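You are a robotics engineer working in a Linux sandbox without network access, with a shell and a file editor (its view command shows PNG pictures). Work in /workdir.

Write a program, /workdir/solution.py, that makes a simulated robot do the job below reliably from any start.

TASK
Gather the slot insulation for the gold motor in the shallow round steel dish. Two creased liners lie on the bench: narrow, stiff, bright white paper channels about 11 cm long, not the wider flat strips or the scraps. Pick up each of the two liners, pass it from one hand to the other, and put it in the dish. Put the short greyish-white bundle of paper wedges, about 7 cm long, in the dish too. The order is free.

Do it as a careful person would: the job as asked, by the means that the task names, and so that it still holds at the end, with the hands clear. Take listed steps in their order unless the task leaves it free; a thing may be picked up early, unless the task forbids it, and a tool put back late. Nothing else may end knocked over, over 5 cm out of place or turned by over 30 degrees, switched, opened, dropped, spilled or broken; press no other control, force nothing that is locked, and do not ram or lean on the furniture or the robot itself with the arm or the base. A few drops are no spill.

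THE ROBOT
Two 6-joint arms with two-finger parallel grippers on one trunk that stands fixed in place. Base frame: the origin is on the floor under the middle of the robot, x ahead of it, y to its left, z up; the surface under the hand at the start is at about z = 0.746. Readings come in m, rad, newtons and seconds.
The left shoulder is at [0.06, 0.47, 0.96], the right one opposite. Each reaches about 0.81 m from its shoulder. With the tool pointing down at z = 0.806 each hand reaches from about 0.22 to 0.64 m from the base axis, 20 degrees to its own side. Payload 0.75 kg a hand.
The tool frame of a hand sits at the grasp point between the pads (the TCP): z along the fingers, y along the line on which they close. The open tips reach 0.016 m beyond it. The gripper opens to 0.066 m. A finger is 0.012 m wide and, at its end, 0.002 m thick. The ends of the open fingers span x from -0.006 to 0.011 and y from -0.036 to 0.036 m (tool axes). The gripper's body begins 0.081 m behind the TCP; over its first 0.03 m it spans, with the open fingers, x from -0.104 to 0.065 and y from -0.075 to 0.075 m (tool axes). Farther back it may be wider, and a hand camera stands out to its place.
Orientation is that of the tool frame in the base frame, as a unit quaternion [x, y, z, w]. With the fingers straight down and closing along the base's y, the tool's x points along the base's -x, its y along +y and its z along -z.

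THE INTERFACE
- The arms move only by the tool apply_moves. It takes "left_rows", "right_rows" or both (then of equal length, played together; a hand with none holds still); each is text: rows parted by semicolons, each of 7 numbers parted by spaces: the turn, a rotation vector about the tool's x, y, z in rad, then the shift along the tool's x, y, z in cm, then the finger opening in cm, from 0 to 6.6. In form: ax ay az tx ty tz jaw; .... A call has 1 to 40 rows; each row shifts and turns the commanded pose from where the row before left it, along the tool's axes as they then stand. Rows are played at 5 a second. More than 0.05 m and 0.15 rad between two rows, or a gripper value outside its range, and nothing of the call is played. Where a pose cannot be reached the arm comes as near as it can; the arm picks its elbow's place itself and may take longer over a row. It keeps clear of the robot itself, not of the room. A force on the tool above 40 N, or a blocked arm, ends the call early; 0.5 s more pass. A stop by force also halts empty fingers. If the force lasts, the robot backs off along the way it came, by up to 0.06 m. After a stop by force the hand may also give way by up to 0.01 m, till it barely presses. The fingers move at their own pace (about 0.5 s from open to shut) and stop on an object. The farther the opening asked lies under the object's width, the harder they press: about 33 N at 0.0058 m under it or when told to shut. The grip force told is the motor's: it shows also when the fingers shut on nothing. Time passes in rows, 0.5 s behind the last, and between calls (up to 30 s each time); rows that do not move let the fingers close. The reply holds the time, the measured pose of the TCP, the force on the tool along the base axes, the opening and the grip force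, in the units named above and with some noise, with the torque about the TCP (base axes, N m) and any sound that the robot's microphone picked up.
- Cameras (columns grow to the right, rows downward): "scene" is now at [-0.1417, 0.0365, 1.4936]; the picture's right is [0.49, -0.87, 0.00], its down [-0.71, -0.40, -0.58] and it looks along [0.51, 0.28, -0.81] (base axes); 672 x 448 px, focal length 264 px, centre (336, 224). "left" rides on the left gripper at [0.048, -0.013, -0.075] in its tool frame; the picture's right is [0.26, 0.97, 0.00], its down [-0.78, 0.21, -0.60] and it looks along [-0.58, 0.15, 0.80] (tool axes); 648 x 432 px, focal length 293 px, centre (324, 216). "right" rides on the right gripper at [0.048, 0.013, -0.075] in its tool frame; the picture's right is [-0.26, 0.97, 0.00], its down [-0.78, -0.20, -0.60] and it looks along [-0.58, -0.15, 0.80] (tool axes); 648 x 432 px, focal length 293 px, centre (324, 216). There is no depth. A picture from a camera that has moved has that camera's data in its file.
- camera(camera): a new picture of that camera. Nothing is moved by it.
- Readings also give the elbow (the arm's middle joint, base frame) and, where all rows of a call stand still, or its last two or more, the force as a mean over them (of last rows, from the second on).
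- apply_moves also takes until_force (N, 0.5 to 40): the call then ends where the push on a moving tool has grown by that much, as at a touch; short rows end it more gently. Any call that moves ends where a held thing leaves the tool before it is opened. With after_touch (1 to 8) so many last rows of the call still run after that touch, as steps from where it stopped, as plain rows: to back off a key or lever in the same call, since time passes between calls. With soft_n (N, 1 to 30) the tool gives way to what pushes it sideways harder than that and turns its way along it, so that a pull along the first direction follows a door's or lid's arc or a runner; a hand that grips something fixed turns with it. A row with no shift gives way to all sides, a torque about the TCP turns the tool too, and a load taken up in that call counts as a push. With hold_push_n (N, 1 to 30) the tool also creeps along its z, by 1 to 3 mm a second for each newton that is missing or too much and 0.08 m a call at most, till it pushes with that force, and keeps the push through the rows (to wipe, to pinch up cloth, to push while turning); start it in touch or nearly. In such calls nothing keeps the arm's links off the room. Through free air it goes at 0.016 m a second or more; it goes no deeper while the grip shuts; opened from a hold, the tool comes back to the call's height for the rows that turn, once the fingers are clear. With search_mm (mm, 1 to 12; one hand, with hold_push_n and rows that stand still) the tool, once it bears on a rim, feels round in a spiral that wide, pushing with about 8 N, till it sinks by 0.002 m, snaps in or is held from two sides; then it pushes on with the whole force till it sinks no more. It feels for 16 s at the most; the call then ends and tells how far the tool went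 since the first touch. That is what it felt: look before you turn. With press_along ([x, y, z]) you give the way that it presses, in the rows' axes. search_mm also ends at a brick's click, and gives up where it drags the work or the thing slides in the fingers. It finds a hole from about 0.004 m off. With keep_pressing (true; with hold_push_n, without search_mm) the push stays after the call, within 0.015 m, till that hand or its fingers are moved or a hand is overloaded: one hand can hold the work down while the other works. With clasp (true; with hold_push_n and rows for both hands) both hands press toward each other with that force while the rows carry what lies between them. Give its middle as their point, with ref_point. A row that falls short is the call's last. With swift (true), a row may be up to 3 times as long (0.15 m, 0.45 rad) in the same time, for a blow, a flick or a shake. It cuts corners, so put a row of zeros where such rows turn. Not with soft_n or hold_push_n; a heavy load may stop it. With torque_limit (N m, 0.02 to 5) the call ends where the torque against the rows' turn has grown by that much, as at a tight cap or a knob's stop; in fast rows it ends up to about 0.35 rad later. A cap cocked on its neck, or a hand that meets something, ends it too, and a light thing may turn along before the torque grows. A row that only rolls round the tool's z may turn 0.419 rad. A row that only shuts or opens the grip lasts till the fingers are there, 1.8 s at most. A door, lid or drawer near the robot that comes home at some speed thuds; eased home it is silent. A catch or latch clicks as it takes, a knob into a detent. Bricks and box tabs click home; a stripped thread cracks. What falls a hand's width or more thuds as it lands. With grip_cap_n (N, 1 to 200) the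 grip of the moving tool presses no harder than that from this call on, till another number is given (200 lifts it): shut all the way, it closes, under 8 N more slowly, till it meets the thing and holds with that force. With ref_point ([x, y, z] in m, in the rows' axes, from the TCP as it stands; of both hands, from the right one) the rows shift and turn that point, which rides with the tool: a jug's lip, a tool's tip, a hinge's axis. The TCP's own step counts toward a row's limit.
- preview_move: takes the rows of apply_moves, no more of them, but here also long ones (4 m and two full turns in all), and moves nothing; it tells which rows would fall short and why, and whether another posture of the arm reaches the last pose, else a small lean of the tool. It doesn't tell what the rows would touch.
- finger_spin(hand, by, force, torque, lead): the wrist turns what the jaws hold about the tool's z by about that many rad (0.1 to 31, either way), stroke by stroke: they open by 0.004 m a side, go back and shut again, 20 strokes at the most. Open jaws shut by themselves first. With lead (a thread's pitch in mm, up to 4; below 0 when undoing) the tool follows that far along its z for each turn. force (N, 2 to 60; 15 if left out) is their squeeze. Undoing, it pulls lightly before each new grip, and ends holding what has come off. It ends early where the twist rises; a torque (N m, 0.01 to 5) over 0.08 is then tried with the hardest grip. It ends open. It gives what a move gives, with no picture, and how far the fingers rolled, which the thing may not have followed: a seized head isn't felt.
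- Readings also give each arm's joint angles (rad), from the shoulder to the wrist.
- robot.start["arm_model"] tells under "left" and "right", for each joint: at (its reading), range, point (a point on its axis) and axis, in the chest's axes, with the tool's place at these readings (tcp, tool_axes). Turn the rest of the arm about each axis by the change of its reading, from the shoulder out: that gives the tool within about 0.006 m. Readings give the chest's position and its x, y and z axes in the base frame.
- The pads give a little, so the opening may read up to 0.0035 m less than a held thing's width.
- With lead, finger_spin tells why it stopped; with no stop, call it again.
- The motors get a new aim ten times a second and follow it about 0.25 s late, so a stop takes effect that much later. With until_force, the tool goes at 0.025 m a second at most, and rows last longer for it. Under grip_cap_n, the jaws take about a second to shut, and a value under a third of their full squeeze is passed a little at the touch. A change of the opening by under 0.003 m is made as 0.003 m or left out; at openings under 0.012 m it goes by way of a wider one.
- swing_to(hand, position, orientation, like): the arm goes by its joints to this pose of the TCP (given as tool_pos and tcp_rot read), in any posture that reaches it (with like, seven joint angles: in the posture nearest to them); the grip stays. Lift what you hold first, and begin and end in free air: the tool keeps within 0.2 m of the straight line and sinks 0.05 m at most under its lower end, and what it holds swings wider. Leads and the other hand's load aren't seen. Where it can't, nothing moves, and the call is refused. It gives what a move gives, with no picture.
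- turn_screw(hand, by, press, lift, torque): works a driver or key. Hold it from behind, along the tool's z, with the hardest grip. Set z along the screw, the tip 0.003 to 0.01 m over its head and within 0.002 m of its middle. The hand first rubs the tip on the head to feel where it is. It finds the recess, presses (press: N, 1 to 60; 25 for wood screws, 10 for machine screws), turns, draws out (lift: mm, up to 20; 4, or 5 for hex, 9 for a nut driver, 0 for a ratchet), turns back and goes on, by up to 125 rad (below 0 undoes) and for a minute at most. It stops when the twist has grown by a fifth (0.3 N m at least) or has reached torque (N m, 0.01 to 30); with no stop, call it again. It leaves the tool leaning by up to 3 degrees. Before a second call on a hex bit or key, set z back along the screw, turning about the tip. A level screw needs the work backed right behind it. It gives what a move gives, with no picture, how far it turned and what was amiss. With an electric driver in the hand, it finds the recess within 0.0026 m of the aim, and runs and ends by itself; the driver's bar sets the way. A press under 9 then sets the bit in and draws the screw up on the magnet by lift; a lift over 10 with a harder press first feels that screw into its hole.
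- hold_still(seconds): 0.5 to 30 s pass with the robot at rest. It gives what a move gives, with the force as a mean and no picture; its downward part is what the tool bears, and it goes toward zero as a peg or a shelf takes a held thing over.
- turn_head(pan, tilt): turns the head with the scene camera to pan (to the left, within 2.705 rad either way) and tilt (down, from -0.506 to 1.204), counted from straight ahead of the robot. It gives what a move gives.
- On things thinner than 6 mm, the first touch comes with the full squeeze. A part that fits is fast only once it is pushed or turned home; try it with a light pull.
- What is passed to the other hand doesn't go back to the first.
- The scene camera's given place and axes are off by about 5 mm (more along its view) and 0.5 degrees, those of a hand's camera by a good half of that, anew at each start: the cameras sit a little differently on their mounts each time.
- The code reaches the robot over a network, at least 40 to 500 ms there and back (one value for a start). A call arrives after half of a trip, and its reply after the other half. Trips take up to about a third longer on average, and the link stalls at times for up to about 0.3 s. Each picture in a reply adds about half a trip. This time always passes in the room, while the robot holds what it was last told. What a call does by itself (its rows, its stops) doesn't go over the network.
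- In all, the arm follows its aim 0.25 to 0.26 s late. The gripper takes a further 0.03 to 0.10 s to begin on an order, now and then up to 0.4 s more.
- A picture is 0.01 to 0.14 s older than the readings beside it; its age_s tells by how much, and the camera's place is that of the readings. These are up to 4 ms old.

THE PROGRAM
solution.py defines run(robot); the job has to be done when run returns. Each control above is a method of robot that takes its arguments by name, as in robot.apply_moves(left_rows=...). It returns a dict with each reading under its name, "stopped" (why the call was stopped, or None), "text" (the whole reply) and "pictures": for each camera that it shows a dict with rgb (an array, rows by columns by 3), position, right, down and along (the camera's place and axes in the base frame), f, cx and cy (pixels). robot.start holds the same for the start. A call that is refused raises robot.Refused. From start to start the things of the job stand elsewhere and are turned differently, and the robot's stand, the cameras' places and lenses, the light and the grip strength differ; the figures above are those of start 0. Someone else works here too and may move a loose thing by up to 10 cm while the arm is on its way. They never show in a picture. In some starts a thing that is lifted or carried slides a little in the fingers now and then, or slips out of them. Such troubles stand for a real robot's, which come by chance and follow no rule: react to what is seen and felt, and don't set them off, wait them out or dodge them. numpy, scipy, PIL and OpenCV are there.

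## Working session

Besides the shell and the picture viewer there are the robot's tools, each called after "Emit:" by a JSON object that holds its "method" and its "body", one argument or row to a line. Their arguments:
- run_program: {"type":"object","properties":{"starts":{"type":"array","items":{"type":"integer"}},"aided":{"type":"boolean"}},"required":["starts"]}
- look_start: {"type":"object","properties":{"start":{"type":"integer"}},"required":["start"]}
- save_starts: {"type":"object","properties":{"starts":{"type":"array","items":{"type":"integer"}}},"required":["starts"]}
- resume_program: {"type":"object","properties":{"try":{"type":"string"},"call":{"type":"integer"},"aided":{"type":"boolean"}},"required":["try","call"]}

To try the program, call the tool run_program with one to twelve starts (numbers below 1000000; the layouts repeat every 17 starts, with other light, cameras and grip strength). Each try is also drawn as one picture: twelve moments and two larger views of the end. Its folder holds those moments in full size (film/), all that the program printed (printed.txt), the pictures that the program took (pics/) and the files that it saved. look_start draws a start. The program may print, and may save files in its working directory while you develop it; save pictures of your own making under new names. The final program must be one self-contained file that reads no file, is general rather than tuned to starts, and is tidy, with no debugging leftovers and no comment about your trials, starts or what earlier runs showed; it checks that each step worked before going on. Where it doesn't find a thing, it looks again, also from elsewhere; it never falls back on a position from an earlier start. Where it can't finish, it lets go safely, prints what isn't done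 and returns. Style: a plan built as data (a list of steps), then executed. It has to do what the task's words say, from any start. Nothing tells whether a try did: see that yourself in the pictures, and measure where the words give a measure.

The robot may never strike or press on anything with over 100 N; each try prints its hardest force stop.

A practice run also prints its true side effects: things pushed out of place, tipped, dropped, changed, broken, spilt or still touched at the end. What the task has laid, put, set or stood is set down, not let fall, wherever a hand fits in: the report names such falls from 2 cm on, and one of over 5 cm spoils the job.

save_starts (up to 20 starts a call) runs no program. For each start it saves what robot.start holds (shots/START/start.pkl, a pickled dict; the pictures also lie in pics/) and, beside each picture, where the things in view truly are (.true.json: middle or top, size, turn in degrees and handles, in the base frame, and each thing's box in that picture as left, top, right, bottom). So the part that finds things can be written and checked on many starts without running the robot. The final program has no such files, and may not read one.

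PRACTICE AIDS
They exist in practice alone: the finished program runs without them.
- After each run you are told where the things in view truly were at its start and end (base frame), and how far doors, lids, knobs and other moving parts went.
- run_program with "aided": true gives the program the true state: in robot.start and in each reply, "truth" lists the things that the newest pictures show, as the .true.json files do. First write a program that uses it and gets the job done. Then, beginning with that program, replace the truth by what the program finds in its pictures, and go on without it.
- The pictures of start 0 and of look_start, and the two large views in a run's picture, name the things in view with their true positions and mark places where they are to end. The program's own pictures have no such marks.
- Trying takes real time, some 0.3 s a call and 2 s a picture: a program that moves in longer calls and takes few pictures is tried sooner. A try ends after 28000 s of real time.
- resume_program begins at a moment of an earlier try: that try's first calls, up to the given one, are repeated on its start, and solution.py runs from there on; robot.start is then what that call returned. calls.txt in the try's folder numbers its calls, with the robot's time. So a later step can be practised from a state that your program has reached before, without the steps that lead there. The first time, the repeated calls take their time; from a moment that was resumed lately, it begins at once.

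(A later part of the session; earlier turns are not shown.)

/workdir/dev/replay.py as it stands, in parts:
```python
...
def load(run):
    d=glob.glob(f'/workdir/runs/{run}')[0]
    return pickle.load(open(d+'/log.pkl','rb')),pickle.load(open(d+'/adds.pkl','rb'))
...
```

```bash
cd /workdir && grep -B10 -A8 -m1 SETBACK runs/050_start223/notes.txt | cut -c1-130; python3 - <<'E'
import pickle,glob,numpy as np,cv2
L=pickle.load(open('/workdir/runs/050_start223/log.pkl','rb'))
ims=[]
for i in range(48,64):
    n,k,r=L[i]
    if 'left_grip_width' in r: print(i,n,r['time_s'],r['left_grip_width'],r['left_grip_force'],r['left_tool_pos'])
    if 'left' in r.get('pictures',{}): ims.append(r['pictures']['left']['rgb'][...,::-1]); print(i,'pic')
cv2.imwrite('pics/v.png',np.hstack(ims[:2]))
E
```

```text
 42 #9 liner ok 0.93 d [4.2 2.5 0.7] r [-0.2  0.1 -2.9] skew [ 0.4 -0.5  0.7] sz [-0.1  1. ] play [-0.  0.  0.]
 44 #10 liner ok 0.97 d [ 5.   2.  -1.4] r [-0.5  0.1 -3. ] skew [0.3 0.2 0.5] sz [-0.1  1.5] play [-0.  -0.1 -0.1]
 47 #11 liner ok 0.99 d [ 4.6  1.7 -1.4] r [-1.  -0.2 -3. ] skew [0.2 0.1 0.3] sz [-0.1  1.3] play [ 0.2 -0.2  0.1]
 51 lower [-0.9  1.3 -2.1] lag 0.0 Fz 4.1 5.2
 52 #12 liner ok 0.95 d [ 4.4  1.3 -1.2] r [-1.3 -0.2 -3.1] skew [ 0.  -0.1  0.3] sz [-0.1  1.1] play [ 0.2 -0.4 -0.1]
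 52 touch [-0.6 -1.7  2.3] grip [0. 0. 0.]
 53 closed left 14.1 14.9
 54 103s hand_over right 0
 54 meet [380.   -0.  938.9] 15.0 lean -46.0
 55 travel left arch 0.0 off [-1.4  0.3 -1.8] [-40.6 -45.2  98.   41.5 -60.2  66.4]
 55 SETBACK the liner has slid in the left hand
 55 110s withdraw
 59 115s survey
 61 survey 0 dish [ 801.9 -589.8  773. ] can [ 590.3 -861.4  750. ] [ 739.  -392.8] [ 570.7 -684.6]
 61 plan 0 inf
 61 116s lay_on_ledge left 0
 62 SETBACK stopped in row 7 (left hand): the held thing left the tool; the commanded pose is now the measured one
 62 123s withdraw
 67 travel left arch 0.0 off [ 1.   0.  -1.3] [ -0.  -95.2  92.5   0.   93.    0.3]
48 apply_moves 93.8 0.0291 0.0 [0.2014, 0.0039, 0.8572]
49 apply_moves 95.1 0.0291 0.0 [0.201, 0.0043, 0.853]
50 apply_moves 96.4 0.0291 0.1 [0.2008, 0.0054, 0.8499]
51 apply_moves 97.7 0.0291 0.1 [0.1997, 0.0051, 0.8453]
52 pic
53 apply_moves 100.5 0.0141 14.9 [0.1992, 0.0043, 0.8443]
54 apply_moves 103.0 0.0141 14.8 [0.1994, 0.0052, 0.939]
55 apply_moves 110.5 0.0129 15.1 [0.4104, 0.0182, 0.9371]
56 hold_still 112.2 0.0129 14.3 [0.4104, 0.0182, 0.9371]
57 apply_moves 113.3 0.0129 14.3 [0.4104, 0.0182, 0.9371]
58 swing_to 114.1 0.0129 14.3 [0.4104, 0.0182, 0.9371]
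59 swing_to 115.0 0.0129 15.3 [0.4104, 0.0182, 0.9371]
60 turn_head 116.2 0.0129 13.8 [0.4104, 0.0182, 0.937]
62 apply_moves 122.9 0.0003 0.4 [0.4251, -0.0065, 0.9175]
63 hold_still 124.6 0.0003 1.0 [0.4251, -0.0065, 0.9175]
```

View /workdir/pics/v.png

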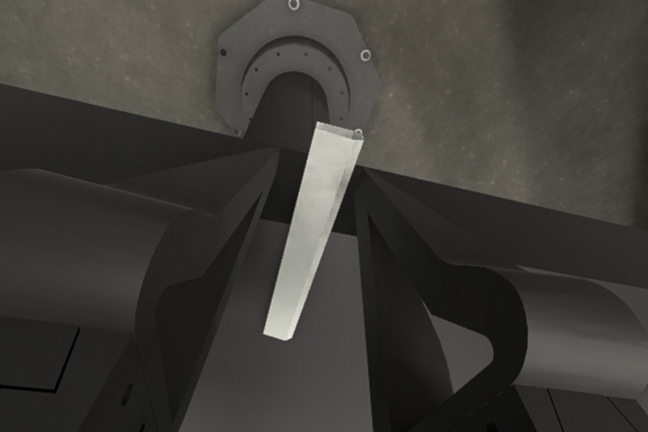

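```bash
cd /workdir && grep -A7 " hand_over" runs/047_start420106/notes.txt | grep "meet\|#" | cut -c1-110; python3 - <<'E'
import pickle,glob,numpy as np,cv2
L=pickle.load(open('/workdir/runs/047_start420106/log.pkl','rb'));A=pickle.load(open('/workdir/runs/047_start420106/adds.pkl','rb'))
def crop(n,x,y,s):
    a=A[n-1];im=L[a['call']][2]['pictures'][a['side']]['rgb'][...,::-1][y-s:y+s,x-s:x+s]
    return cv2.resize((255*(im/255.)**.6).astype(np.uint8),(450,450),interpolation=cv2.INTER_CUBIC)
cv2.imwrite('pics/v.png',np.vstack([np.hstack([crop(13,315,190,90),crop(14,310,190,50),crop(15,310,225,60)]),np.hstack([crop(28,305,190,90),crop(29,305,180,50),crop(30,300,225,60)])]))
E
```

```text
 54 meet [340.   -0.  938.6] -15.0 lean -28.0
 57 #13 liner ok 0.87 d [ 7.  -2.  -4.2] r [-3.9  4.  -2.9] skew [ 2.4 -1.9  1.1] sz [-0.   2.8] play [ 0. -0.
 59 #14 liner ok 0.9 d [ 4.2  1.9 -1.8] r [-7.5  5.5 -1.2] skew [ 3.1 -1.7  2.3] sz [-0.   2.8] play [-0.2  0.
 62 #15 liner ok 0.88 d [ 3.6  1.8 -2.2] r [-11.2   5.9  -1.3] skew [ 3.2 -1.3  1.9] sz [-0.1  4.1] play [-0.4
168 meet [340.   -0.  978.3] -45.0 lean -28.0
171 #28 liner ok 0.99 d [ 2.4 -3.7 -1.5] r [ 0.   0.3 -3.2] skew [ 0.4 -0.1  1.6] sz [ 0.  -1.4] play [ 0. -0.
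173 #29 liner ok 0.91 d [ 2.  -4.3 -2.3] r [-0.4  0.4 -2.3] skew [-1.4  0.2  2.8] sz [ 0.  -2.2] play [ 0.   0
176 #30 liner ok 0.83 d [ 3.2 -1.9 -1. ] r [-0.3  0.3 -1.7] skew [-0.8 -0.6  3.3] sz [ 0.  -4.3] play [0.2 0.4
```

View /workdir/pics/v.png

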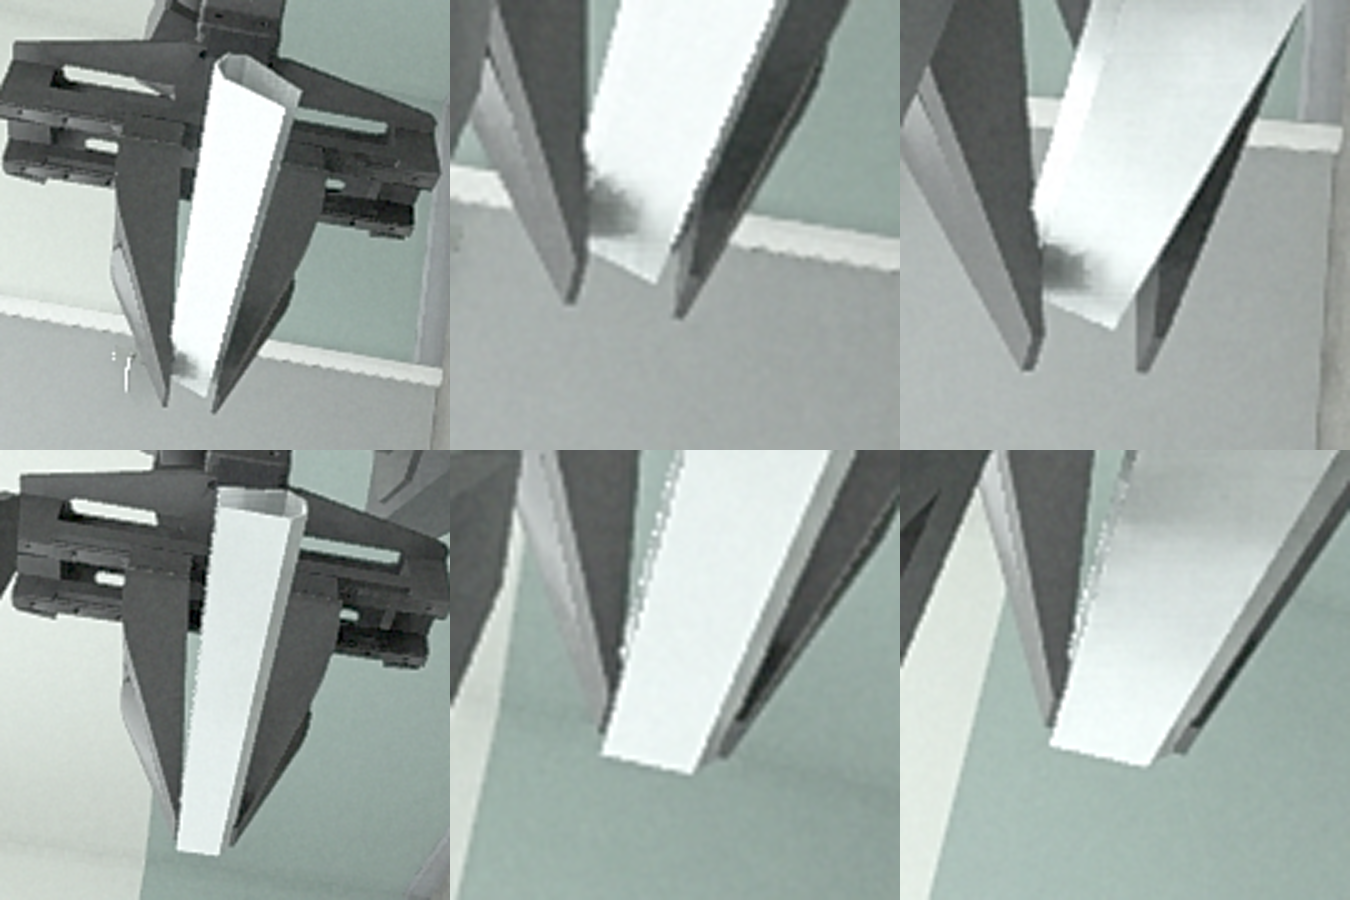

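```bash
cd /workdir; ls; ls dev bak runs | head -150; wc -l src/*
```

```text
__pycache__
bak
dev
ls_truth.py
pics
runs
shots
solution.py
src
start0
bak:
solution_final_040.py
src_009
src_015
src_017
src_018
src_035
src_037
src_038
src_039
src_047
src_050
src_twist

dev:
an1.py
body.py
build.sh
calls.py
camerr.py
depths.py
dishcal.py
ed.py
exp1.py
exp2.py
exp3.py
exp4.py
exp5.py
exp6.py
exp_base.py
exp_base2.py
faults.py
final.sh
fingfit.py
fingfit2.py
fingfit3.py
health.py
inhand.py
kin.py
lag.py
lagfit.py
layouts.py
ledge.py
lib.py
logwrap.py
lowers.py
mont.py
moves.py
ov.py
plate.py
probe_stretch.py
puterr.py
replay.py
rerun.py
short.py
t_bench.py
t_bend.py
t_c2.py
t_calls.py
t_cants.py
t_confirm.py
t_dish.py
t_dish2.py
t_ends.py
t_far.py
t_force.py
t_hand.py
t_hold.py
t_hv.py
t_m.py
t_mc.py
t_mount.py
t_odd.py
t_plan.py
t_plan2.py
t_rank.py
t_rims.py
t_slide.py
t_slide2.py
t_survey.py
t_take.py
t_take2.py
t_take3.py
t_track.py
t_under.py
texts.py
x_hold.py
x_noslide.py
x_slid.py
x_stretch.py
zoom.py

runs:
002_start0
003_start0
004_start0
005_start1
005_start15
005_start2
005_start4
005_start5
005_start7
006_start1
007_start0
007_start4
007_start5
008_start5
009_start13
009_start14
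009_start2
009_start3
009_start7
009_start9
010_start108
010_start110
010_start112
010_start113
010_start114
010_start118
014_start17
014_start23
015_start18
015_start21
015_start22
015_start26
015_start27
015_start28
015_start32
015_start42
016_start17
016_start23
017_start2
017_start26
017_start3
017_start38
017_start39
017_start45
017_start49
017_start6
018_start24
018_start26
018_start34
018_start39
018_start52
018_start64
018_start65
018_start85
019_start0
019_start1
019_start2
   68 src/00_head.py
   67 src/10_geometry.py
  242 src/20_arm.py
  106 src/30_shapes.py
  369 src/40_vision.py
  125 src/50_scene.py
  225 src/60_choices.py
  377 src/70_steps.py
  130 src/80_plan.py
 1709 total
```

```bash
cd /workdir; cat src/00_head* src/10_geo* src/20_arm*
```

```text
"""Gathers two creased slot liners and a bundle of wedges in the steel dish.

The head camera finds the things. Every grasp, hand-over and set-down is then steered by fitting
the thing's outline in the pictures of the hand that acts, since the arms' readings are only rough.
"""
import re
from contextlib import suppress
from copy import copy, deepcopy
from dataclasses import dataclass
from functools import cache
from itertools import product
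from operator import itemgetter
from typing import Callable, NamedTuple

import cv2
import numpy as np
from numpy.linalg import inv, norm
from scipy.ndimage import map_coordinates, maximum_filter1d
from scipy.optimize import least_squares
from scipy.spatial.distance import cdist
from scipy.spatial.transform import Rotation

# Lengths are in m, angles in rad and forces in N.

# The interface's limits, the gripper, and the plate that carries both arms, with the room to keep from it.
ROW_SHIFT, ROW_TURN, CALL_ROWS = 0.048, 0.145, 40
FULL_OPENING, GRIP_FORCE = 0.066, 16
FINGER_TIP = np.array([0.0025, 0.0, 0.016])
PLATE_FRONT, PLATE_SIDE, PLATE_TOP = 0.1755, 0.58, 0.833
PLATE_GUARD, PLATE_ROOM = 0.008, 0.02

# The soft joints: how far each trails its command, the least move that counts, and how fast each may go.
FRICTION_LEAD = np.array([0.003, 0.004, 0.005, 0.004, 0.004, 0.004])
USUAL_SAG = np.array([0.0, 0.028, 0.007, 0.0, 0.0, 0.0])
MOST_LEAD = np.array([0.012, 0.085, 0.04, 0.025, 0.03, 0.025])
JOINT_SLACK = np.array([0.001, 0.001, 0.0015, 0.004, 0.003, 0.006])
JOINT_PACE = np.array([0.05, 0.05, 0.07, 0.1, 0.09, 0.09])
TOOL_PLAY = 0.001

# The elbow: when it is nearly straight, the joints' friction reads as a force that can stop a move.
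LEAST_BEND, STRETCHED_BEND, EASY_BEND = 0.25, 0.58, 0.9
FOLDING_JOINTS = np.array([0, -0.7, 1, 0, -0.3, 0])

# Feeling for a surface.
TOUCH_STEP, TOUCH_FORCE, HARD_TOUCH, USUAL_DRAG, MOST_LAG = 0.003, 3.5, 9.0, 5.5, 0.03

# Where the hands wait, how they arch over the bench, and the room that they keep on the way.
HOME_OFFSET, ASIDE_YAW = (0.27, 0.0, 0.12), 0.8
LIFTING_JOINTS = np.array([(0, 1, 0, 0, 0, 0), (0, 1, 0, 0, -1, 0)])
LIFT, TRAVEL_ROOM, CLUTTER_HEIGHT, CAN_DOUBT, LIGHT_ALLOWANCE = 0.1, 0.04, 0.03, 0.012, 0.008

# Searching: the bench's height till it is measured, and how far from the dish or its last place a thing may be.
ROUGH_BENCH, WORK_RADIUS, MOST_STRAY = 0.75, 0.3, 0.2
HEAD_VIEW_DOUBT, HAND_VIEW_DOUBT = 0.008, 0.05

# The pictures: the least rise over two pixels at an edge, and the shares of an outline that have to show.
EDGE_RISE = 8
LEAST_SUPPORT, MID_AIR_SUPPORT, SURE_SUPPORT, CLEAR_SUPPORT = 0.55, 0.62, 0.72, 0.85

# Planning: what detours, repeated poses and a stretched arm cost, and how often to try.
DETOUR_COST, RETRY_COST, STRETCH_COST = 7.0, 1.0, 25.0
MOST_PLANS, MOST_TRIES, TRIES_IN_HOLD = 16, 4, 3


class Setback(Exception):
    """A step did not work out; the plan has to be made anew."""


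# ---------------------------------------------------------------- geometry

def pose(position=(0, 0, 0), turn=(0, 0, 0)):
    """A 4 x 4 transform from a position and a rotation vector."""
    result = np.eye(4)
    result[:3, :3] = cv2.Rodrigues(np.array(turn, float))[0]
    result[:3, 3] = position
    return result


def frame(position, axes):
    """A 4 x 4 transform from a position and its three axes, as columns."""
    u, _, vt = np.linalg.svd(axes)
    result = pose(position)
    result[:3, :3] = u @ vt
    return result


def camera_pose(picture):
    return frame(picture["position"], np.column_stack([picture[axis] for axis in ("right", "down", "along")]))


def carry(transform, points):
    return np.asarray(points) @ transform[:3, :3].T + transform[:3, 3]


def shifted(transform, offset):
    return pose(offset) @ transform


def raised(transform, height):
    return shifted(transform, (0, 0, height))


def turn_between(a, b):
    return Rotation.from_matrix(a[:3, :3].T @ b[:3, :3]).as_rotvec()


def gap(a, b):
    """The distance and the angle between two poses."""
    return norm(b[:3, 3] - a[:3, 3]), norm(turn_between(a, b))


def blend(a, b, share):
    return shifted(a @ pose(turn=turn_between(a, b) * share), (b[:3, 3] - a[:3, 3]) * share)


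def eased(count):
    """Shares of a move, row by row, that begin and end slowly."""
    s = np.arange(1, count + 1) / count
    return s * s * (3 - 2 * s)


def lying(position, yaw):
    """The pose of a thing that lies level: x along its length, z down."""
    return pose(position, (0, 0, yaw)) @ pose(turn=(np.pi, 0, 0))


def heading(transform):
    return np.arctan2(transform[1, 0], transform[0, 0])


def box_distance(points, half):
    beyond = np.abs(points) - half
    return norm(np.maximum(beyond, 0), axis=-1) + np.minimum(beyond.max(axis=-1), 0)


# ---------------------------------------------------------------- the arms

class Link:
    """The robot together with its newest readings."""

    def __init__(self, robot):
        self.robot = robot
        self.readings = dict(robot.start)

    def call(self, name, **arguments):
        try:
            reply = getattr(self.robot, name)(**arguments)
        except self.robot.Refused as refusal:
            raise Setback(f"{name} was refused: {refusal}") from refusal
        self.readings.update(reply)
        return reply

    def picture(self, camera):
        return self.call("camera", camera=camera)["pictures"][camera]


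class Chain:
    """Kinematics of an arm. A posture is: yaw, upper arm's pitch, elbow's bend, roll, pitch, roll."""

    def __init__(self, start, side):
        model = start["arm_model"][side]
        chest = frame(start["chest position"], np.array(start["chest axes"]).T)
        points = carry(chest, model["point"])
        tool = chest @ frame(model["tcp"], np.array(model["tool_axes"]).T)
        self.shoulder = points[1]
        self.upper = norm(points[3] - points[1])
        self.fore = norm(points[5] - points[3])
        self.flange = pose((norm(tool[:3, 3] - points[5]), 0, 0), (0, np.pi / 2, 0))
        moving = [0, 1, 3, 4, 5, 6]
        at = np.array(model["at"])[moving]
        offsets = (self.postures(tool)[int(at[4] < 0)] - at) * (0, 1, 1, 0, 0, 0)
        self.low, self.high = np.array(model["range"])[moving].T + offsets
        self.low[2] = LEAST_BEND

    def place(self, posture):
        """The tool's pose, the elbow and the wrist in a posture."""
        yaw, pitch, bend, twist, nod, roll = posture
        elbow = pose(self.shoulder, (0, 0, yaw)) @ pose(turn=(0, pitch, 0)) @ pose((self.upper, 0, 0), (0, bend, 0))
        wrist = elbow @ pose((self.fore, 0, 0), (twist, 0, 0))
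        tool = wrist @ pose(turn=(0, nod, 0)) @ pose(turn=(roll, 0, 0)) @ self.flange
        return tool, elbow[:3, 3], wrist[:3, 3]

    def reaches(self, tool):
        """Whether the arm is long enough for a pose."""
        return norm(tool[:3, 3] - tool[:3, 2] * self.flange[0, 3] - self.shoulder) < self.upper + self.fore

    def postures(self, tool):
        """Both elbow-up postures that come nearest to a pose, whatever the joints' ranges."""
        wrist = tool @ inv(self.flange)
        x, y, z = wrist[:3, 3] - self.shoulder
        cosine = (x * x + y * y + z * z - self.upper ** 2 - self.fore ** 2) / (2 * self.upper * self.fore)
        cosine = np.clip(cosine, -1, 1)
        yaw, bend = np.arctan2(y, x), np.arccos(cosine)
        pitch = np.arctan2(-z, np.hypot(x, y)) - np.arctan2(self.fore * np.sin(bend), self.upper + self.fore * cosine)
        m = (pose(turn=(0, 0, yaw)) @ pose(turn=(0, pitch + bend, 0))).T @ wrist
        nod = np.arccos(np.clip(m[0, 0], -1, 1))
        return [np.array([yaw, pitch, bend, np.arctan2(s * m[1, 0], -s * m[2, 0]), s * nod,
                          np.arctan2(s * m[0, 1], s * m[0, 2])]) for s in (1, -1)]

    @staticmethod
    def levers(posture):
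        """How strongly the arm's weight bears on each joint, compared with a middling posture."""
        upper, fore = np.cos(posture[1]), np.cos(posture[1] + posture[2])
        return np.array([1, max(0.85 * upper + 0.65 * fore, 0.3), max(1.2 * fore, 0.5), 1, 1, 1])

    def spare(self, posture):
        """How far the nearest joint is from the end of its range."""
        return min((posture - self.low).min(), (self.high - posture).min())

    def solve(self, tool, near=None, spare=0.0):
        """The posture for a pose, with the forearm twisted least from `near`; None if out of reach."""
        if not self.reaches(tool):
            return None
        twist = 0.0 if near is None else near[3]
        best = min(self.postures(tool), key=lambda posture: abs(posture[3] - twist))
        return best if self.spare(best) >= spare else None


class Arm:
    """Moves one arm. Each joint trails its command by friction, so the command leads by as much."""

    def __init__(self, link, side):
        self.link, self.side = link, side
        self.chain = Chain(link.robot.start, side)
        self.command = self.tool
        self.opening = FULL_OPENING
        self.sag = {1: np.zeros(6), -1: -USUAL_SAG}
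        self.mount = inv(self.tool) @ camera_pose(link.robot.start["pictures"][side])
        self.mount_error, self.mount_support = np.zeros(3), 0.3
        self.outward = np.sign(self.chain.shoulder[1])
        self.ahead, self.aside = (pose(self.chain.shoulder, (0, 0, self.outward * yaw)) @ lying(HOME_OFFSET, np.pi)
                                  for yaw in (0, ASIDE_YAW))
        self.home = self.ahead
        self.drags = [USUAL_DRAG] * 2
        self.load, self.setbacks_in_hold = None, 0

    @property
    def tool(self):
        readings = self.link.readings
        return pose(readings[f"{self.side}_tool_pos"], Rotation.from_quat(readings[f"{self.side}_tcp_rot"]).as_rotvec())

    @property
    def width(self):
        return self.link.readings[f"{self.side}_grip_width"]

    @property
    def lift(self):
        return self.link.readings[f"{self.side}_ft_force"][2]

    @property
    def posture(self):
        return self.posture_at(self.tool)

    def posture_at(self, tool):
        """The posture for a pose close by, with the wrist bent the way it is now."""
        return self.chain.postures(tool)[int(self.link.readings[f"{self.side}_joint angles"][5] < 0)]

    def play(self, poses, **options):
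        """Sends the commanded pose through these poses, one row each where a row allows it."""
        rows, ends, last = [], [], self.command
        for target in poses:
            distance, angle = gap(last, target)
            count, first = int(max(distance / ROW_SHIFT, angle / ROW_TURN)) + 1, last
            for index in range(1, count + 1):
                end = blend(first, target, index / count)
                numbers = [*turn_between(last, end), *(inv(last) @ end)[:3, 3] * 100, self.opening * 100]
                rows.append(" ".join(f"{number:.6f}" for number in numbers))
                ends.append(end)
                last = end
        for first in range(0, len(rows), CALL_ROWS):
            part = slice(first, first + CALL_ROWS)
            reply = self.link.call("apply_moves", **{f"{self.side}_rows": "; ".join(rows[part])}, **options)
            cut_short = re.search(r"out of reach.*?row (\d+)", reply["text"])
            self.command = ends[part][int(cut_short[1]) - 1 if cut_short else -1]
            distance, angle = gap(self.tool, ends[part][-1])
            if reply["stopped"] or distance > 0.07 or angle > 0.2:
                self.command = self.tool
                raise Setback(reply["stopped"] or f"the {self.side} arm fell short")

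    def follow(self, postures):
        """Goes through these postures and learns how far each joint trailed."""
        begin = self.posture
        lead = np.clip(self.posture_at(self.command) - begin, -MOST_LEAD, MOST_LEAD)
        anchor, way, poses = begin, np.zeros(6), []
        for posture in postures:
            moves = np.abs(posture - anchor) > JOINT_SLACK
            way = np.where(moves, np.sign(posture - anchor), way)
            anchor = np.where(moves, posture, anchor)
            sag = np.where(way > 0, self.sag[1], self.sag[-1]) * self.chain.levers(posture)
            lead = np.where(way == 0, lead, way * FRICTION_LEAD + sag)
            poses.append(self.chain.place(posture + lead)[0])
        self.play(poses + poses[-1:])
        reached = self.posture
        short = postures[-1] - reached
        telling = (np.abs(lead + short) < MOST_LEAD) & ((np.abs(reached - begin) > 2 * JOINT_SLACK) | (way * short > 0))
        for sign, sag in self.sag.items():
            sag += 0.7 * short / self.chain.levers(reached) * (telling & (way == sign))

    def line(self, target, pace=0.025):
        """Moves the tool straight to a pose, by about `pace` metres a row."""
        begin, postures = self.tool, [self.posture]
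        distance, angle = gap(begin, target)
        for share in eased(int(max(distance / pace, angle / 0.08)) + 2):
            postures.append(self.chain.solve(blend(begin, target, share), postures[-1], spare=-0.1))
            if postures[-1] is None:
                raise Setback(f"the {self.side} hand does not reach that far")
        self.follow(postures[1:])

    def is_at(self, target, tolerance):
        """Whether the tool is at a place, within one tolerance or one for each of its axes."""
        return norm((inv(target) @ self.tool)[:3, 3] / tolerance) < 1

    def settle(self, target, tolerance, tries=4):
        """Moves to a pose, and again while the readings show that it is not there."""
        for _ in range(tries):
            self.line(target, pace=0.012)
            if self.is_at(target, tolerance):
                break

    def swing(self, target):
        """Goes to a pose given outright, after which the commanded pose is known exactly."""
        reply = self.link.call("swing_to", hand=self.side, position=target[:3, 3].tolist(),
                               orientation=Rotation.from_matrix(target[:3, :3]).as_quat().tolist())
        self.command = self.tool if reply["stopped"] else target
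        if reply["stopped"]:
            raise Setback(reply["stopped"])

    def sink(self, target, height):
        """Goes down to `height` over a pose. No joint turns away from that pose, as reversing is inexact."""
        begin = self.posture
        stop, goal = (self.posture_at(raised(target, over)) for over in (height, 0))
        stop = stop.clip(np.minimum(begin, goal), np.maximum(begin, goal))
        stop += (goal - stop) * (1 - height / max(self.chain.place(stop)[0][2, 3] - target[2, 3], height))
        rows = int(gap(self.tool, raised(target, height))[0] / 0.012) + 2
        self.follow([begin + share * (stop - begin) for share in eased(rows)])

    def lower(self, target):
        """Sinks in small steps to a pose, or till the hand stops following and feels more than friction.

        Where the arm is stiff, the last step presses hard and is taken back.
        """
        lag, free_sag = 0.0, deepcopy(self.sag)
        while (height := self.tool[2, 3] - target[2, 3]) > 0.001 and lag < MOST_LAG:
            step = min(height, TOUCH_STEP)
            self.sink(raised(target, -TOUCH_STEP), height - step + TOUCH_STEP)
            sunk = height + target[2, 3] - self.tool[2, 3]
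            if sunk > 0.7 * step:
                self.drags, lag, free_sag = self.drags[-8:] + [self.lift], 0.0, deepcopy(self.sag)
            elif self.lift > np.median(self.drags) + TOUCH_FORCE:
                break
            else:
                lag += step
        self.sag = free_sag
        if self.lift > np.median(self.drags) + HARD_TOUCH:
            self.play([raised(self.command, TOUCH_STEP)])
        note("lower", (self.tool - target)[:3, 3] * 1e3, "lag", lag * 1e3, "Fz", self.lift, np.median(self.drags))  #DEV

    def grip(self, opening):
        self.opening = min(opening, FULL_OPENING)
        self.play([self.command] * 2, grip_cap_n=GRIP_FORCE)

    def holds(self, shape):
        """Whether the fingers press on something as wide as this shape."""
        pressing = self.opening == 0 and self.link.readings[f"{self.side}_grip_force"] > 1
        return pressing and -0.005 < self.width - 2 * shape.half[1] < 0.004

    def view(self, picture=None):
        """A view from the hand's camera, whose mount is measured as soon as a picture allows."""
        picture = picture or self.link.picture(self.side)
        if self.mount_support < 0.8 and self.opening == FULL_OPENING:
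            error, support = measure_mount(View(picture, self), self)
            note("mount", self.side, error * 1e3, support)  #DEV
            if support > self.mount_support:
                self.mount_error, self.mount_support = error, support
        return View(picture, self)
```

```bash
cd /workdir; cat src/70_steps*
```

```text
# ---------------------------------------------------------------- finding the things

def head_view(scene, pan, tilt):
    scene.link.call("turn_head", pan=pan, tilt=tilt)
    return View(scene.link.picture("scene"))


def views_of_bench(scene):
    """Views from ever more places: the head's, also to each side past that arm, then the hands'."""
    yield head_view(scene, 0.0, 0.95)
    yield from (arm.view() for arm in scene.arms if arm.load)
    side = scene.link.robot.start["head pan, tilt"][0] if scene.dish is None else scene.middle[1]
    arms = sorted(scene.arms, key=lambda arm: -arm.outward * side)
    for arm in arms:
        arm.home = arm.aside
        go_home(scene, arm)
        yield head_view(scene, 0.75 * arm.outward, 0.8)
    for arm, turn in product(arms, (np.pi, 1.5, -1.5)):
        if not arm.load:
            x, y = scene.middle - arm.chain.shoulder[:2]
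            travel(scene, arm, pose(arm.chain.shoulder, (0, 0, np.arctan2(y, x))) @ lying((0.4, 0, 0.04), turn))
            view = arm.view()
            go_home(scene, arm)
            yield view


def count_near(place, others):
    return sum(gap(place, other)[0] < 0.035 for other in others)


def assign(scene, shape, places):
    """Gives the places seen to the things of a shape that are sought, each as near as can be to where it was."""
    def strayed(thing, place):
        return 0.0 if thing.pose is None else gap(thing.pose, place)[0]

    taken = [thing.pose for thing in scene.loose() if thing.found]
    pairs = [(0.02 * rank + strayed(thing, place), place, thing)
             for rank, place in enumerate(places) if count_near(place, scene.tried) < MOST_TRIES
             for thing in scene.loose() if thing.shape is shape and strayed(thing, place) < MOST_STRAY]
    for _, place, thing in sorted(pairs, key=itemgetter(0)):
        if not thing.found and not count_near(place, taken):
            thing.pose, thing.found = place, True
            scene.bench_points.append(carry(place, shape.points))
            taken.append(place)


def survey(scene):
    """Finds the dish, the can and whatever is still to be gathered.

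    A liner on the robot's plate stays known while a hand is still to try for it.
    What left a hand over the dish, and isn't beside it, is in it.
    """
    loaded, dish = any(arm.load for arm in scene.arms), None
    for thing in scene.loose():
        thing.found = thing.on_ledge and count_near(thing.pose, scene.tried) < MOST_TRIES
    for index, view in enumerate(views_of_bench(scene)):
        patches = pale_patches(view, scene.bench)
        dish = dish_among(patches, view, scene.bench, scene.dish) if dish is None else dish
        if dish is None:
            continue
        scene.dish = lying(dish[:3, 3], 0)
        scene.bench_points.append(dish[:3, 3])
        can = None if loaded or view.arm else find_can(view, scene.bench, dish)
        scene.can = scene.can if can is None else can
        for shape in LINER, BUNDLE:
            assign(scene, shape, bars_among(patches, view, shape, dish))
        for thing in scene.loose():
            if not thing.found and thing.pose is not None and gap(thing.pose, dish)[0] < DISH.rim_radius:
                thing.pose, thing.in_dish = pose((0, 0, -thing.shape.half[2])), True
        note("survey", index, "dish", scene.dish[:3, 3] * 1e3, "can", scene.can is not None and scene.can * 1e3, *[t.pose[:2, 3] * 1e3 if t.found else None for t in scene.loose()])  #DEV
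        if loaded or all(thing.found for thing in scene.loose()) and (scene.can is not None or index >= 2):
            return
    if dish is None:
        raise Setback("the dish was not found")


# ---------------------------------------------------------------- the steps

def travel(scene, arm, target):
    scene.goals.append((arm, target))
    arm.follow(scene.path(arm, target))
    note("travel", arm.side, "arch", scene.arch, "off", (arm.tool - target)[:3, 3] * 1e3, np.degrees(arm.posture))  #DEV


def go_home(scene, arm):
    if not arm.load:
        arm.opening = FULL_OPENING
    if gap(arm.tool, arm.home)[0] > 0.03:
        travel(scene, arm, arm.home)
        arm.swing(arm.home)


def get_ready(scene):
    """Takes both arms out of the head's view, and measures how their cameras sit."""
    for arm in scene.arms:
        arm.view(scene.link.robot.start["pictures"][arm.side])
        arm.swing(arm.home)
        arm.view()


def aim(track, relative):
    """The reading at which the true tool stands at `relative` on a tracked thing."""
    return track.pose @ relative @ inv(track.skew)


def reached(arm, track):
    """Where the true tool stands on a tracked thing."""
    return inv(track.pose) @ arm.tool @ track.skew


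def look(arm, track):
    """Adds a view to a track, and insists that the thing is where it was."""
    reach, swing = (0.012, 0.04) if track.matches else (0.055, 0.2)
    view = arm.view()
    if arm.load:
        view.hide(carry(inv(arm.load.grip), arm.load.shape.points), 8)
    seen = track.add(view, reach, swing * (track.shape is not DISH))
    if not seen or track.shape is LINER_BACK and track.support < MID_AIR_SUPPORT:
        raise Setback(f"the {track.shape.name} is not where the {arm.side} hand looked for it")
    return view


def take_hold(arm, thing, grip):
    """Notes how the shut fingers hold a thing: they have centred it and squared it to themselves."""
    note("closed", arm.side, arm.width * 1e3, arm.link.readings[f"{arm.side}_grip_force"])  #DEV
    if not arm.holds(thing.shape):
        raise Setback(f"the {arm.side} hand missed the {thing.shape.name}")
    along, _, depth = carry(grip, FINGER_TIP)
    lean = np.arctan2(-grip[2, 0], grip[2, 2])
    thing.grip = shifted(pinch(along * np.sign(grip[1, 1]), 0, lean), (0, 0, depth))
    arm.load, arm.setbacks_in_hold = thing, 0


def check_hold(arm):
    if not arm.holds(arm.load.shape):
        raise Setback(f"the {arm.load.shape.name} has left the {arm.side} hand")


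def look_at_load(arm):
    """Sees how a liner lies in the fingers by now, as it may have slid. The bundle has room to spare."""
    check_hold(arm)
    thing = arm.load
    if thing.shape is LINER:
        view = arm.view()
        view.anchor = np.eye(4)
        shape = LINER_BACK if thing.passed_to is arm else LINER
        track = Track(shape, inv(thing.grip), (0.008, 0.0003, 0.003), (0.04, 0.08, 0.02), skew_doubt=0.003)
        if track.add(view, 0.012) and track.support > SURE_SUPPORT:
            thing.grip = inv(track.pose)


def hover(scene, arm, thing, grip, opening):
    """Brings a hand over a thing that lies free, and begins to follow the thing by that hand's camera."""
    scene.tried.append(thing.pose)
    travel(scene, arm, thing.pose @ grip @ FAR_LOOK)
    track = Track(thing.shape, thing.pose, (0.02, 0.02, 0.012), (0.03, 0.025, 0.1))
    look(arm, track)
    if thing.shape is BUNDLE and track.overrun() > 0.3:
        scene.tried += [thing.pose] * MOST_TRIES
        thing.pose, thing.found = None, False
        raise Setback(f"this is too long to be the {BUNDLE.name}")
    arm.opening = opening
    arm.settle(aim(track, grip @ NEAR_LOOK), tolerance=0.006)
    look(arm, track)
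    thing.pose = track.pose
    return track


def go_down(arm, track, grip):
    """Lowers the fingers to a pose on a tracked thing, and anew if they have come down off it.

    Once they are down, only open fingers leave a good view of it.
    """
    height = track.shape.half[2]
    down = pose((0, 0, -overhang(track.shape, grip, arm.opening))) @ grip
    for _ in range(3):
        arm.settle(raised(aim(track, down), 0.03), tolerance=0.006)
        arm.sink(aim(track, down), 2 * height + 0.006)
        look(arm, track)
        arm.lower(aim(track, down))
        if arm.opening:
            look(arm, track)
        note("touch", (reached(arm, track) - down)[:3, 3] * 1e3, "grip", np.degrees(turn_between(np.eye(4), grip)))  #DEV
        if (np.abs(reached(arm, track) - down)[:3, 3] < (0.005, 0.4 * PICK_ROOM, height)).all():
            return


def draw_nearer(scene, arm, thing):
    """Puts the finger tips down behind a liner that lies too far out to be pinched, and slides it nearer."""
    grip = required(grip_to_rake(scene, arm, thing), "draw the liner nearer")
    go_down(arm, hover(scene, arm, thing, grip, opening=0.0), grip)
    arm.line(shifted(arm.tool, rake_pull(arm, thing)), pace=0.004)
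    arm.view()  #DEV
    arm.line(raised(arm.tool, LIFT))
    go_home(scene, arm)


def pick_up(scene, arm, thing, destination):
    """Homes in on a thing, goes down around it, grips, draws it clear of the robot's plate and lifts."""
    shape, what = thing.shape, f"pick up the {thing.shape.name}"
    grip = required(grip_to_pick(scene, arm, thing, destination), what)
    track = hover(scene, arm, thing, grip, opening=2 * shape.half[1] + PICK_ROOM)
    go_down(arm, track, required(grip_to_pick(scene, arm, thing, destination, grip, track.skew), what))
    if shape is LINER and not thing.on_ledge:
        scene.bench = track.pose[2, 3] - shape.half[2]
    arm.grip(0.0)
    for _ in range(5):
        if arm.width > 2 * shape.half[1] + 0.002:
            arm.play([raised(arm.command, 0.002)] * 4)
    take_hold(arm, thing, reached(arm, track))
    scene.tried.pop()
    under_plate = PLATE_FRONT + PLATE_ROOM - carry(track.pose, shape.points)[:, 0].min()
    if under_plate > 0 and not thing.on_ledge:
        arm.line(shifted(arm.tool, (under_plate, 0, 0.005)), pace=0.008)
    arm.line(raised(arm.tool, LIFT), pace=0.015)
    check_hold(arm)


def check_offer(giver):
    """A liner that has slid half out of the fingers would spring out at a touch, so that hold is given up."""
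    check_hold(giver)
    if giver.width < FIRM_WIDTH and giver.setbacks_in_hold < TRIES_IN_HOLD:
        giver.setbacks_in_hold = TRIES_IN_HOLD - 1
        raise Setback(f"the liner has slid in the {giver.side} hand")


def face_offer(scene, taker, offered, grip):
    """Brings a hand before a liner that is held out, and begins to follow it; anew if it shows only in part."""
    travel(scene, taker, offered @ grip @ TAKER_LOOK)
    for _ in range(2):
        track = Track(LINER_BACK, offered, (0.02, 0.02, 0.02), (0.07, 0.07, 0.07))
        look(taker, track)
        if track.support > CLEAR_SUPPORT:
            break
        taker.line(aim(track, grip @ TAKER_LOOK))
    return track


def hand_over(scene, taker, thing):
    """The giver holds a liner out; the taker homes in on its middle and grips; the giver lets go."""
    giver = scene.other(taker)
    grip = required(grip_to_take(scene, taker, thing), "take the liner over")
    place = required(place_to_meet(scene, giver, thing, grip), "hand the liner over")
    note("meet", place[:3, 3] * 1e3, np.degrees(heading(place)), "lean", np.degrees(np.arcsin(-grip[2, 0])))  #DEV
    travel(scene, giver, place @ thing.grip)
    check_offer(giver)
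    track = face_offer(scene, taker, giver.tool @ inv(thing.grip) @ OVERTURN, grip)
    taker.opening = 2 * LINER.half[1] + TAKE_ROOM
    for stage, tolerance in (NEAR_LOOK, 0.005), (np.eye(4), 0.002):
        taker.settle(aim(track, grip @ stage), tolerance)
        look(taker, track)
    if not taker.is_at(aim(track, grip), TAKE_TOLERANCE):
        taker.settle(aim(track, grip), TAKE_TOLERANCE, tries=7)
    check_offer(giver)
    note("take", (inv(aim(track, grip)) @ taker.tool)[:3, 3] * 1e3, np.degrees(turn_between(aim(track, grip), taker.tool)))  #DEV
    taker.grip(0.0)
    take_hold(taker, thing, reached(taker, track))
    giver.load, thing.passed_to = None, taker
    giver.grip(2 * LINER.half[1] + TAKE_ROOM)
    giver.line(giver.tool @ BACK_OFF)
    go_home(scene, giver)
    check_hold(taker)


def release(scene, arm):
    """Opens just enough to let the load go, and takes the hand away."""
    arm.load = None
    arm.grip(arm.width + RELEASE_ROOM)
    arm.line(raised(arm.tool, LIFT), pace=0.012)
    arm.view()  #DEV
    go_home(scene, arm)


def home_in(arm, track, place):
    """Brings the load down to a place on a tracked thing, or till the hand touches. Tells where it got to."""
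    thing = arm.load
    look(arm, track)
    look_at_load(arm)
    arm.settle(raised(aim(track, place @ thing.grip), 0.07), tolerance=0.005)
    for height in 0.035, 0.018:
        look(arm, track)
        arm.sink(aim(track, place @ thing.grip), height)
    arm.lower(aim(track, place @ thing.grip))
    check_hold(arm)
    note("placed", (reached(arm, track) @ inv(thing.grip))[:3, 3] * 1e3, "wanted", place[:3, 3] * 1e3, np.degrees(arm.posture))  #DEV
    return (reached(arm, track) @ inv(thing.grip))[:3, 3]


def put_in_dish(scene, arm, thing):
    """Homes in on the dish by the hand's camera, lowers the thing till the hand touches, and lets go."""
    shape = thing.shape
    place = required(place_in_dish(scene, arm, thing), f"put the {shape.name} in the dish")
    travel(scene, arm, vantage(scene, arm, scene.dish @ place @ thing.grip, DISH_LOOK))
    track = Track(DISH, scene.dish, (0.02, 0.02, 0.012), (0.02, 0.02, 0.001))
    middle = home_in(arm, track, place)
    scene.dish = lying(track.pose[:3, 3], 0)
    if norm(middle - place[:3, 3]) > 0.018:
        raise Setback(f"the {shape.name} did not get down into the dish")
    resting = carry(place, shape.points)[:, 2].max() - shape.half[2]
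    thing.pose, thing.in_dish = pose((*place[:2, 3], resting), (0, 0, heading(place))), True
    release(scene, arm)


def lay_on_bench(scene, arm, thing, picker):
    """Lays a held thing back on the bench, within the reach of the hand that is to pick it up."""
    place = required(place_on_bench(scene, arm, thing, picker), f"lay the {thing.shape.name} down")
    note("lay", place[:3, 3] * 1e3, np.degrees(heading(place)))  #DEV
    travel(scene, arm, raised(place @ thing.grip, LIFT))
    arm.sink(place @ thing.grip, 0.03)
    arm.lower(raised(place @ thing.grip, -0.03))
    thing.pose = place
    release(scene, arm)


def lay_on_ledge(scene, arm, thing):
    """Lays a liner on the robot's plate, for when no part of the bench is within both hands' reach."""
    place = required(place_on_ledge(scene, arm, thing), f"lay the {thing.shape.name} down")
    travel(scene, arm, raised(place @ thing.grip, LIFT))
    edge = lying((PLATE_FRONT, 0, PLATE_TOP), 0)
    x, _, z = home_in(arm, Track(LEDGE, edge, (0.015, 0.001, 0.005), (0.005, 0.005, 0.02)), inv(edge) @ place)
    if x > -0.7 * LEDGE_INSET or z < -0.012:
        raise Setback("the liner did not get onto the robot's plate")
    thing.pose = place
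    release(scene, arm)


def confirm(scene):
    """Looks over the bench once more: what lies close beside the dish has not been gathered after all."""
    view = next(views_of_bench(scene))
    patches = pale_patches(view, scene.bench)
    dish = dish_among(patches, view, scene.bench, scene.dish)
    dish = scene.dish if dish is None else dish
    for shape in LINER, BUNDLE:
        gathered = [thing for thing in scene.things if thing.shape is shape]
        for place in bars_among(patches, view, shape, dish) if all(thing.in_dish for thing in gathered) else ():
            if gap(place, dish)[0] < MOST_STRAY:
                gathered[-1].pose, gathered[-1].in_dish = place, False
                raise Setback(f"a {shape.name} lies beside the dish")


def back_off(scene, arm):
    """Takes a hand straight away from its work, opening it first if it is empty."""
    if not arm.load:
        arm.grip(max(arm.opening, arm.width + RELEASE_ROOM))
    if arm.tool[2, 2] < -0.5:
        ground = PLATE_TOP if arm.tool[0, 3] < PLATE_FRONT + 0.06 else scene.bench
        arm.play([raised(arm.command, height) for height in np.arange(0, ground + LIFT - arm.tool[2, 3], 0.015)])
    elif not arm.load:
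        arm.line(arm.tool @ BACK_OFF)
    arm.swing(arm.command)


def fold_in(scene, arm):
    """Bends a stretched elbow, where there is room, in as many brisk moves as it takes."""
    for _ in range(MOST_TRIES):
        folded = arm.chain.place(arm.posture + (EASY_BEND - arm.posture[2]) * FOLDING_JOINTS)[0]
        if arm.posture[2] > STRETCHED_BEND or scene.risk(arm, folded, arm.width) == np.inf:
            return
        with suppress(Setback):
            arm.swing(folded)


def withdraw(scene):
    """After a setback: notes what has been dropped, frees empty hands and takes them out of the way."""
    scene.link.call("hold_still", seconds=1.0)
    for arm in scene.arms:
        arm.setbacks_in_hold += 1
        if arm.load and not arm.holds(arm.load.shape):
            arm.load.pose, arm.load = lying((*arm.tool[:2, 3], scene.bench), 0), None
    for arm in sorted(scene.arms, key=lambda arm: bool(arm.load)):
        with suppress(Setback):
            back_off(scene, arm)
        fold_in(scene, arm)
        if not arm.load:
            go_home(scene, arm)
```

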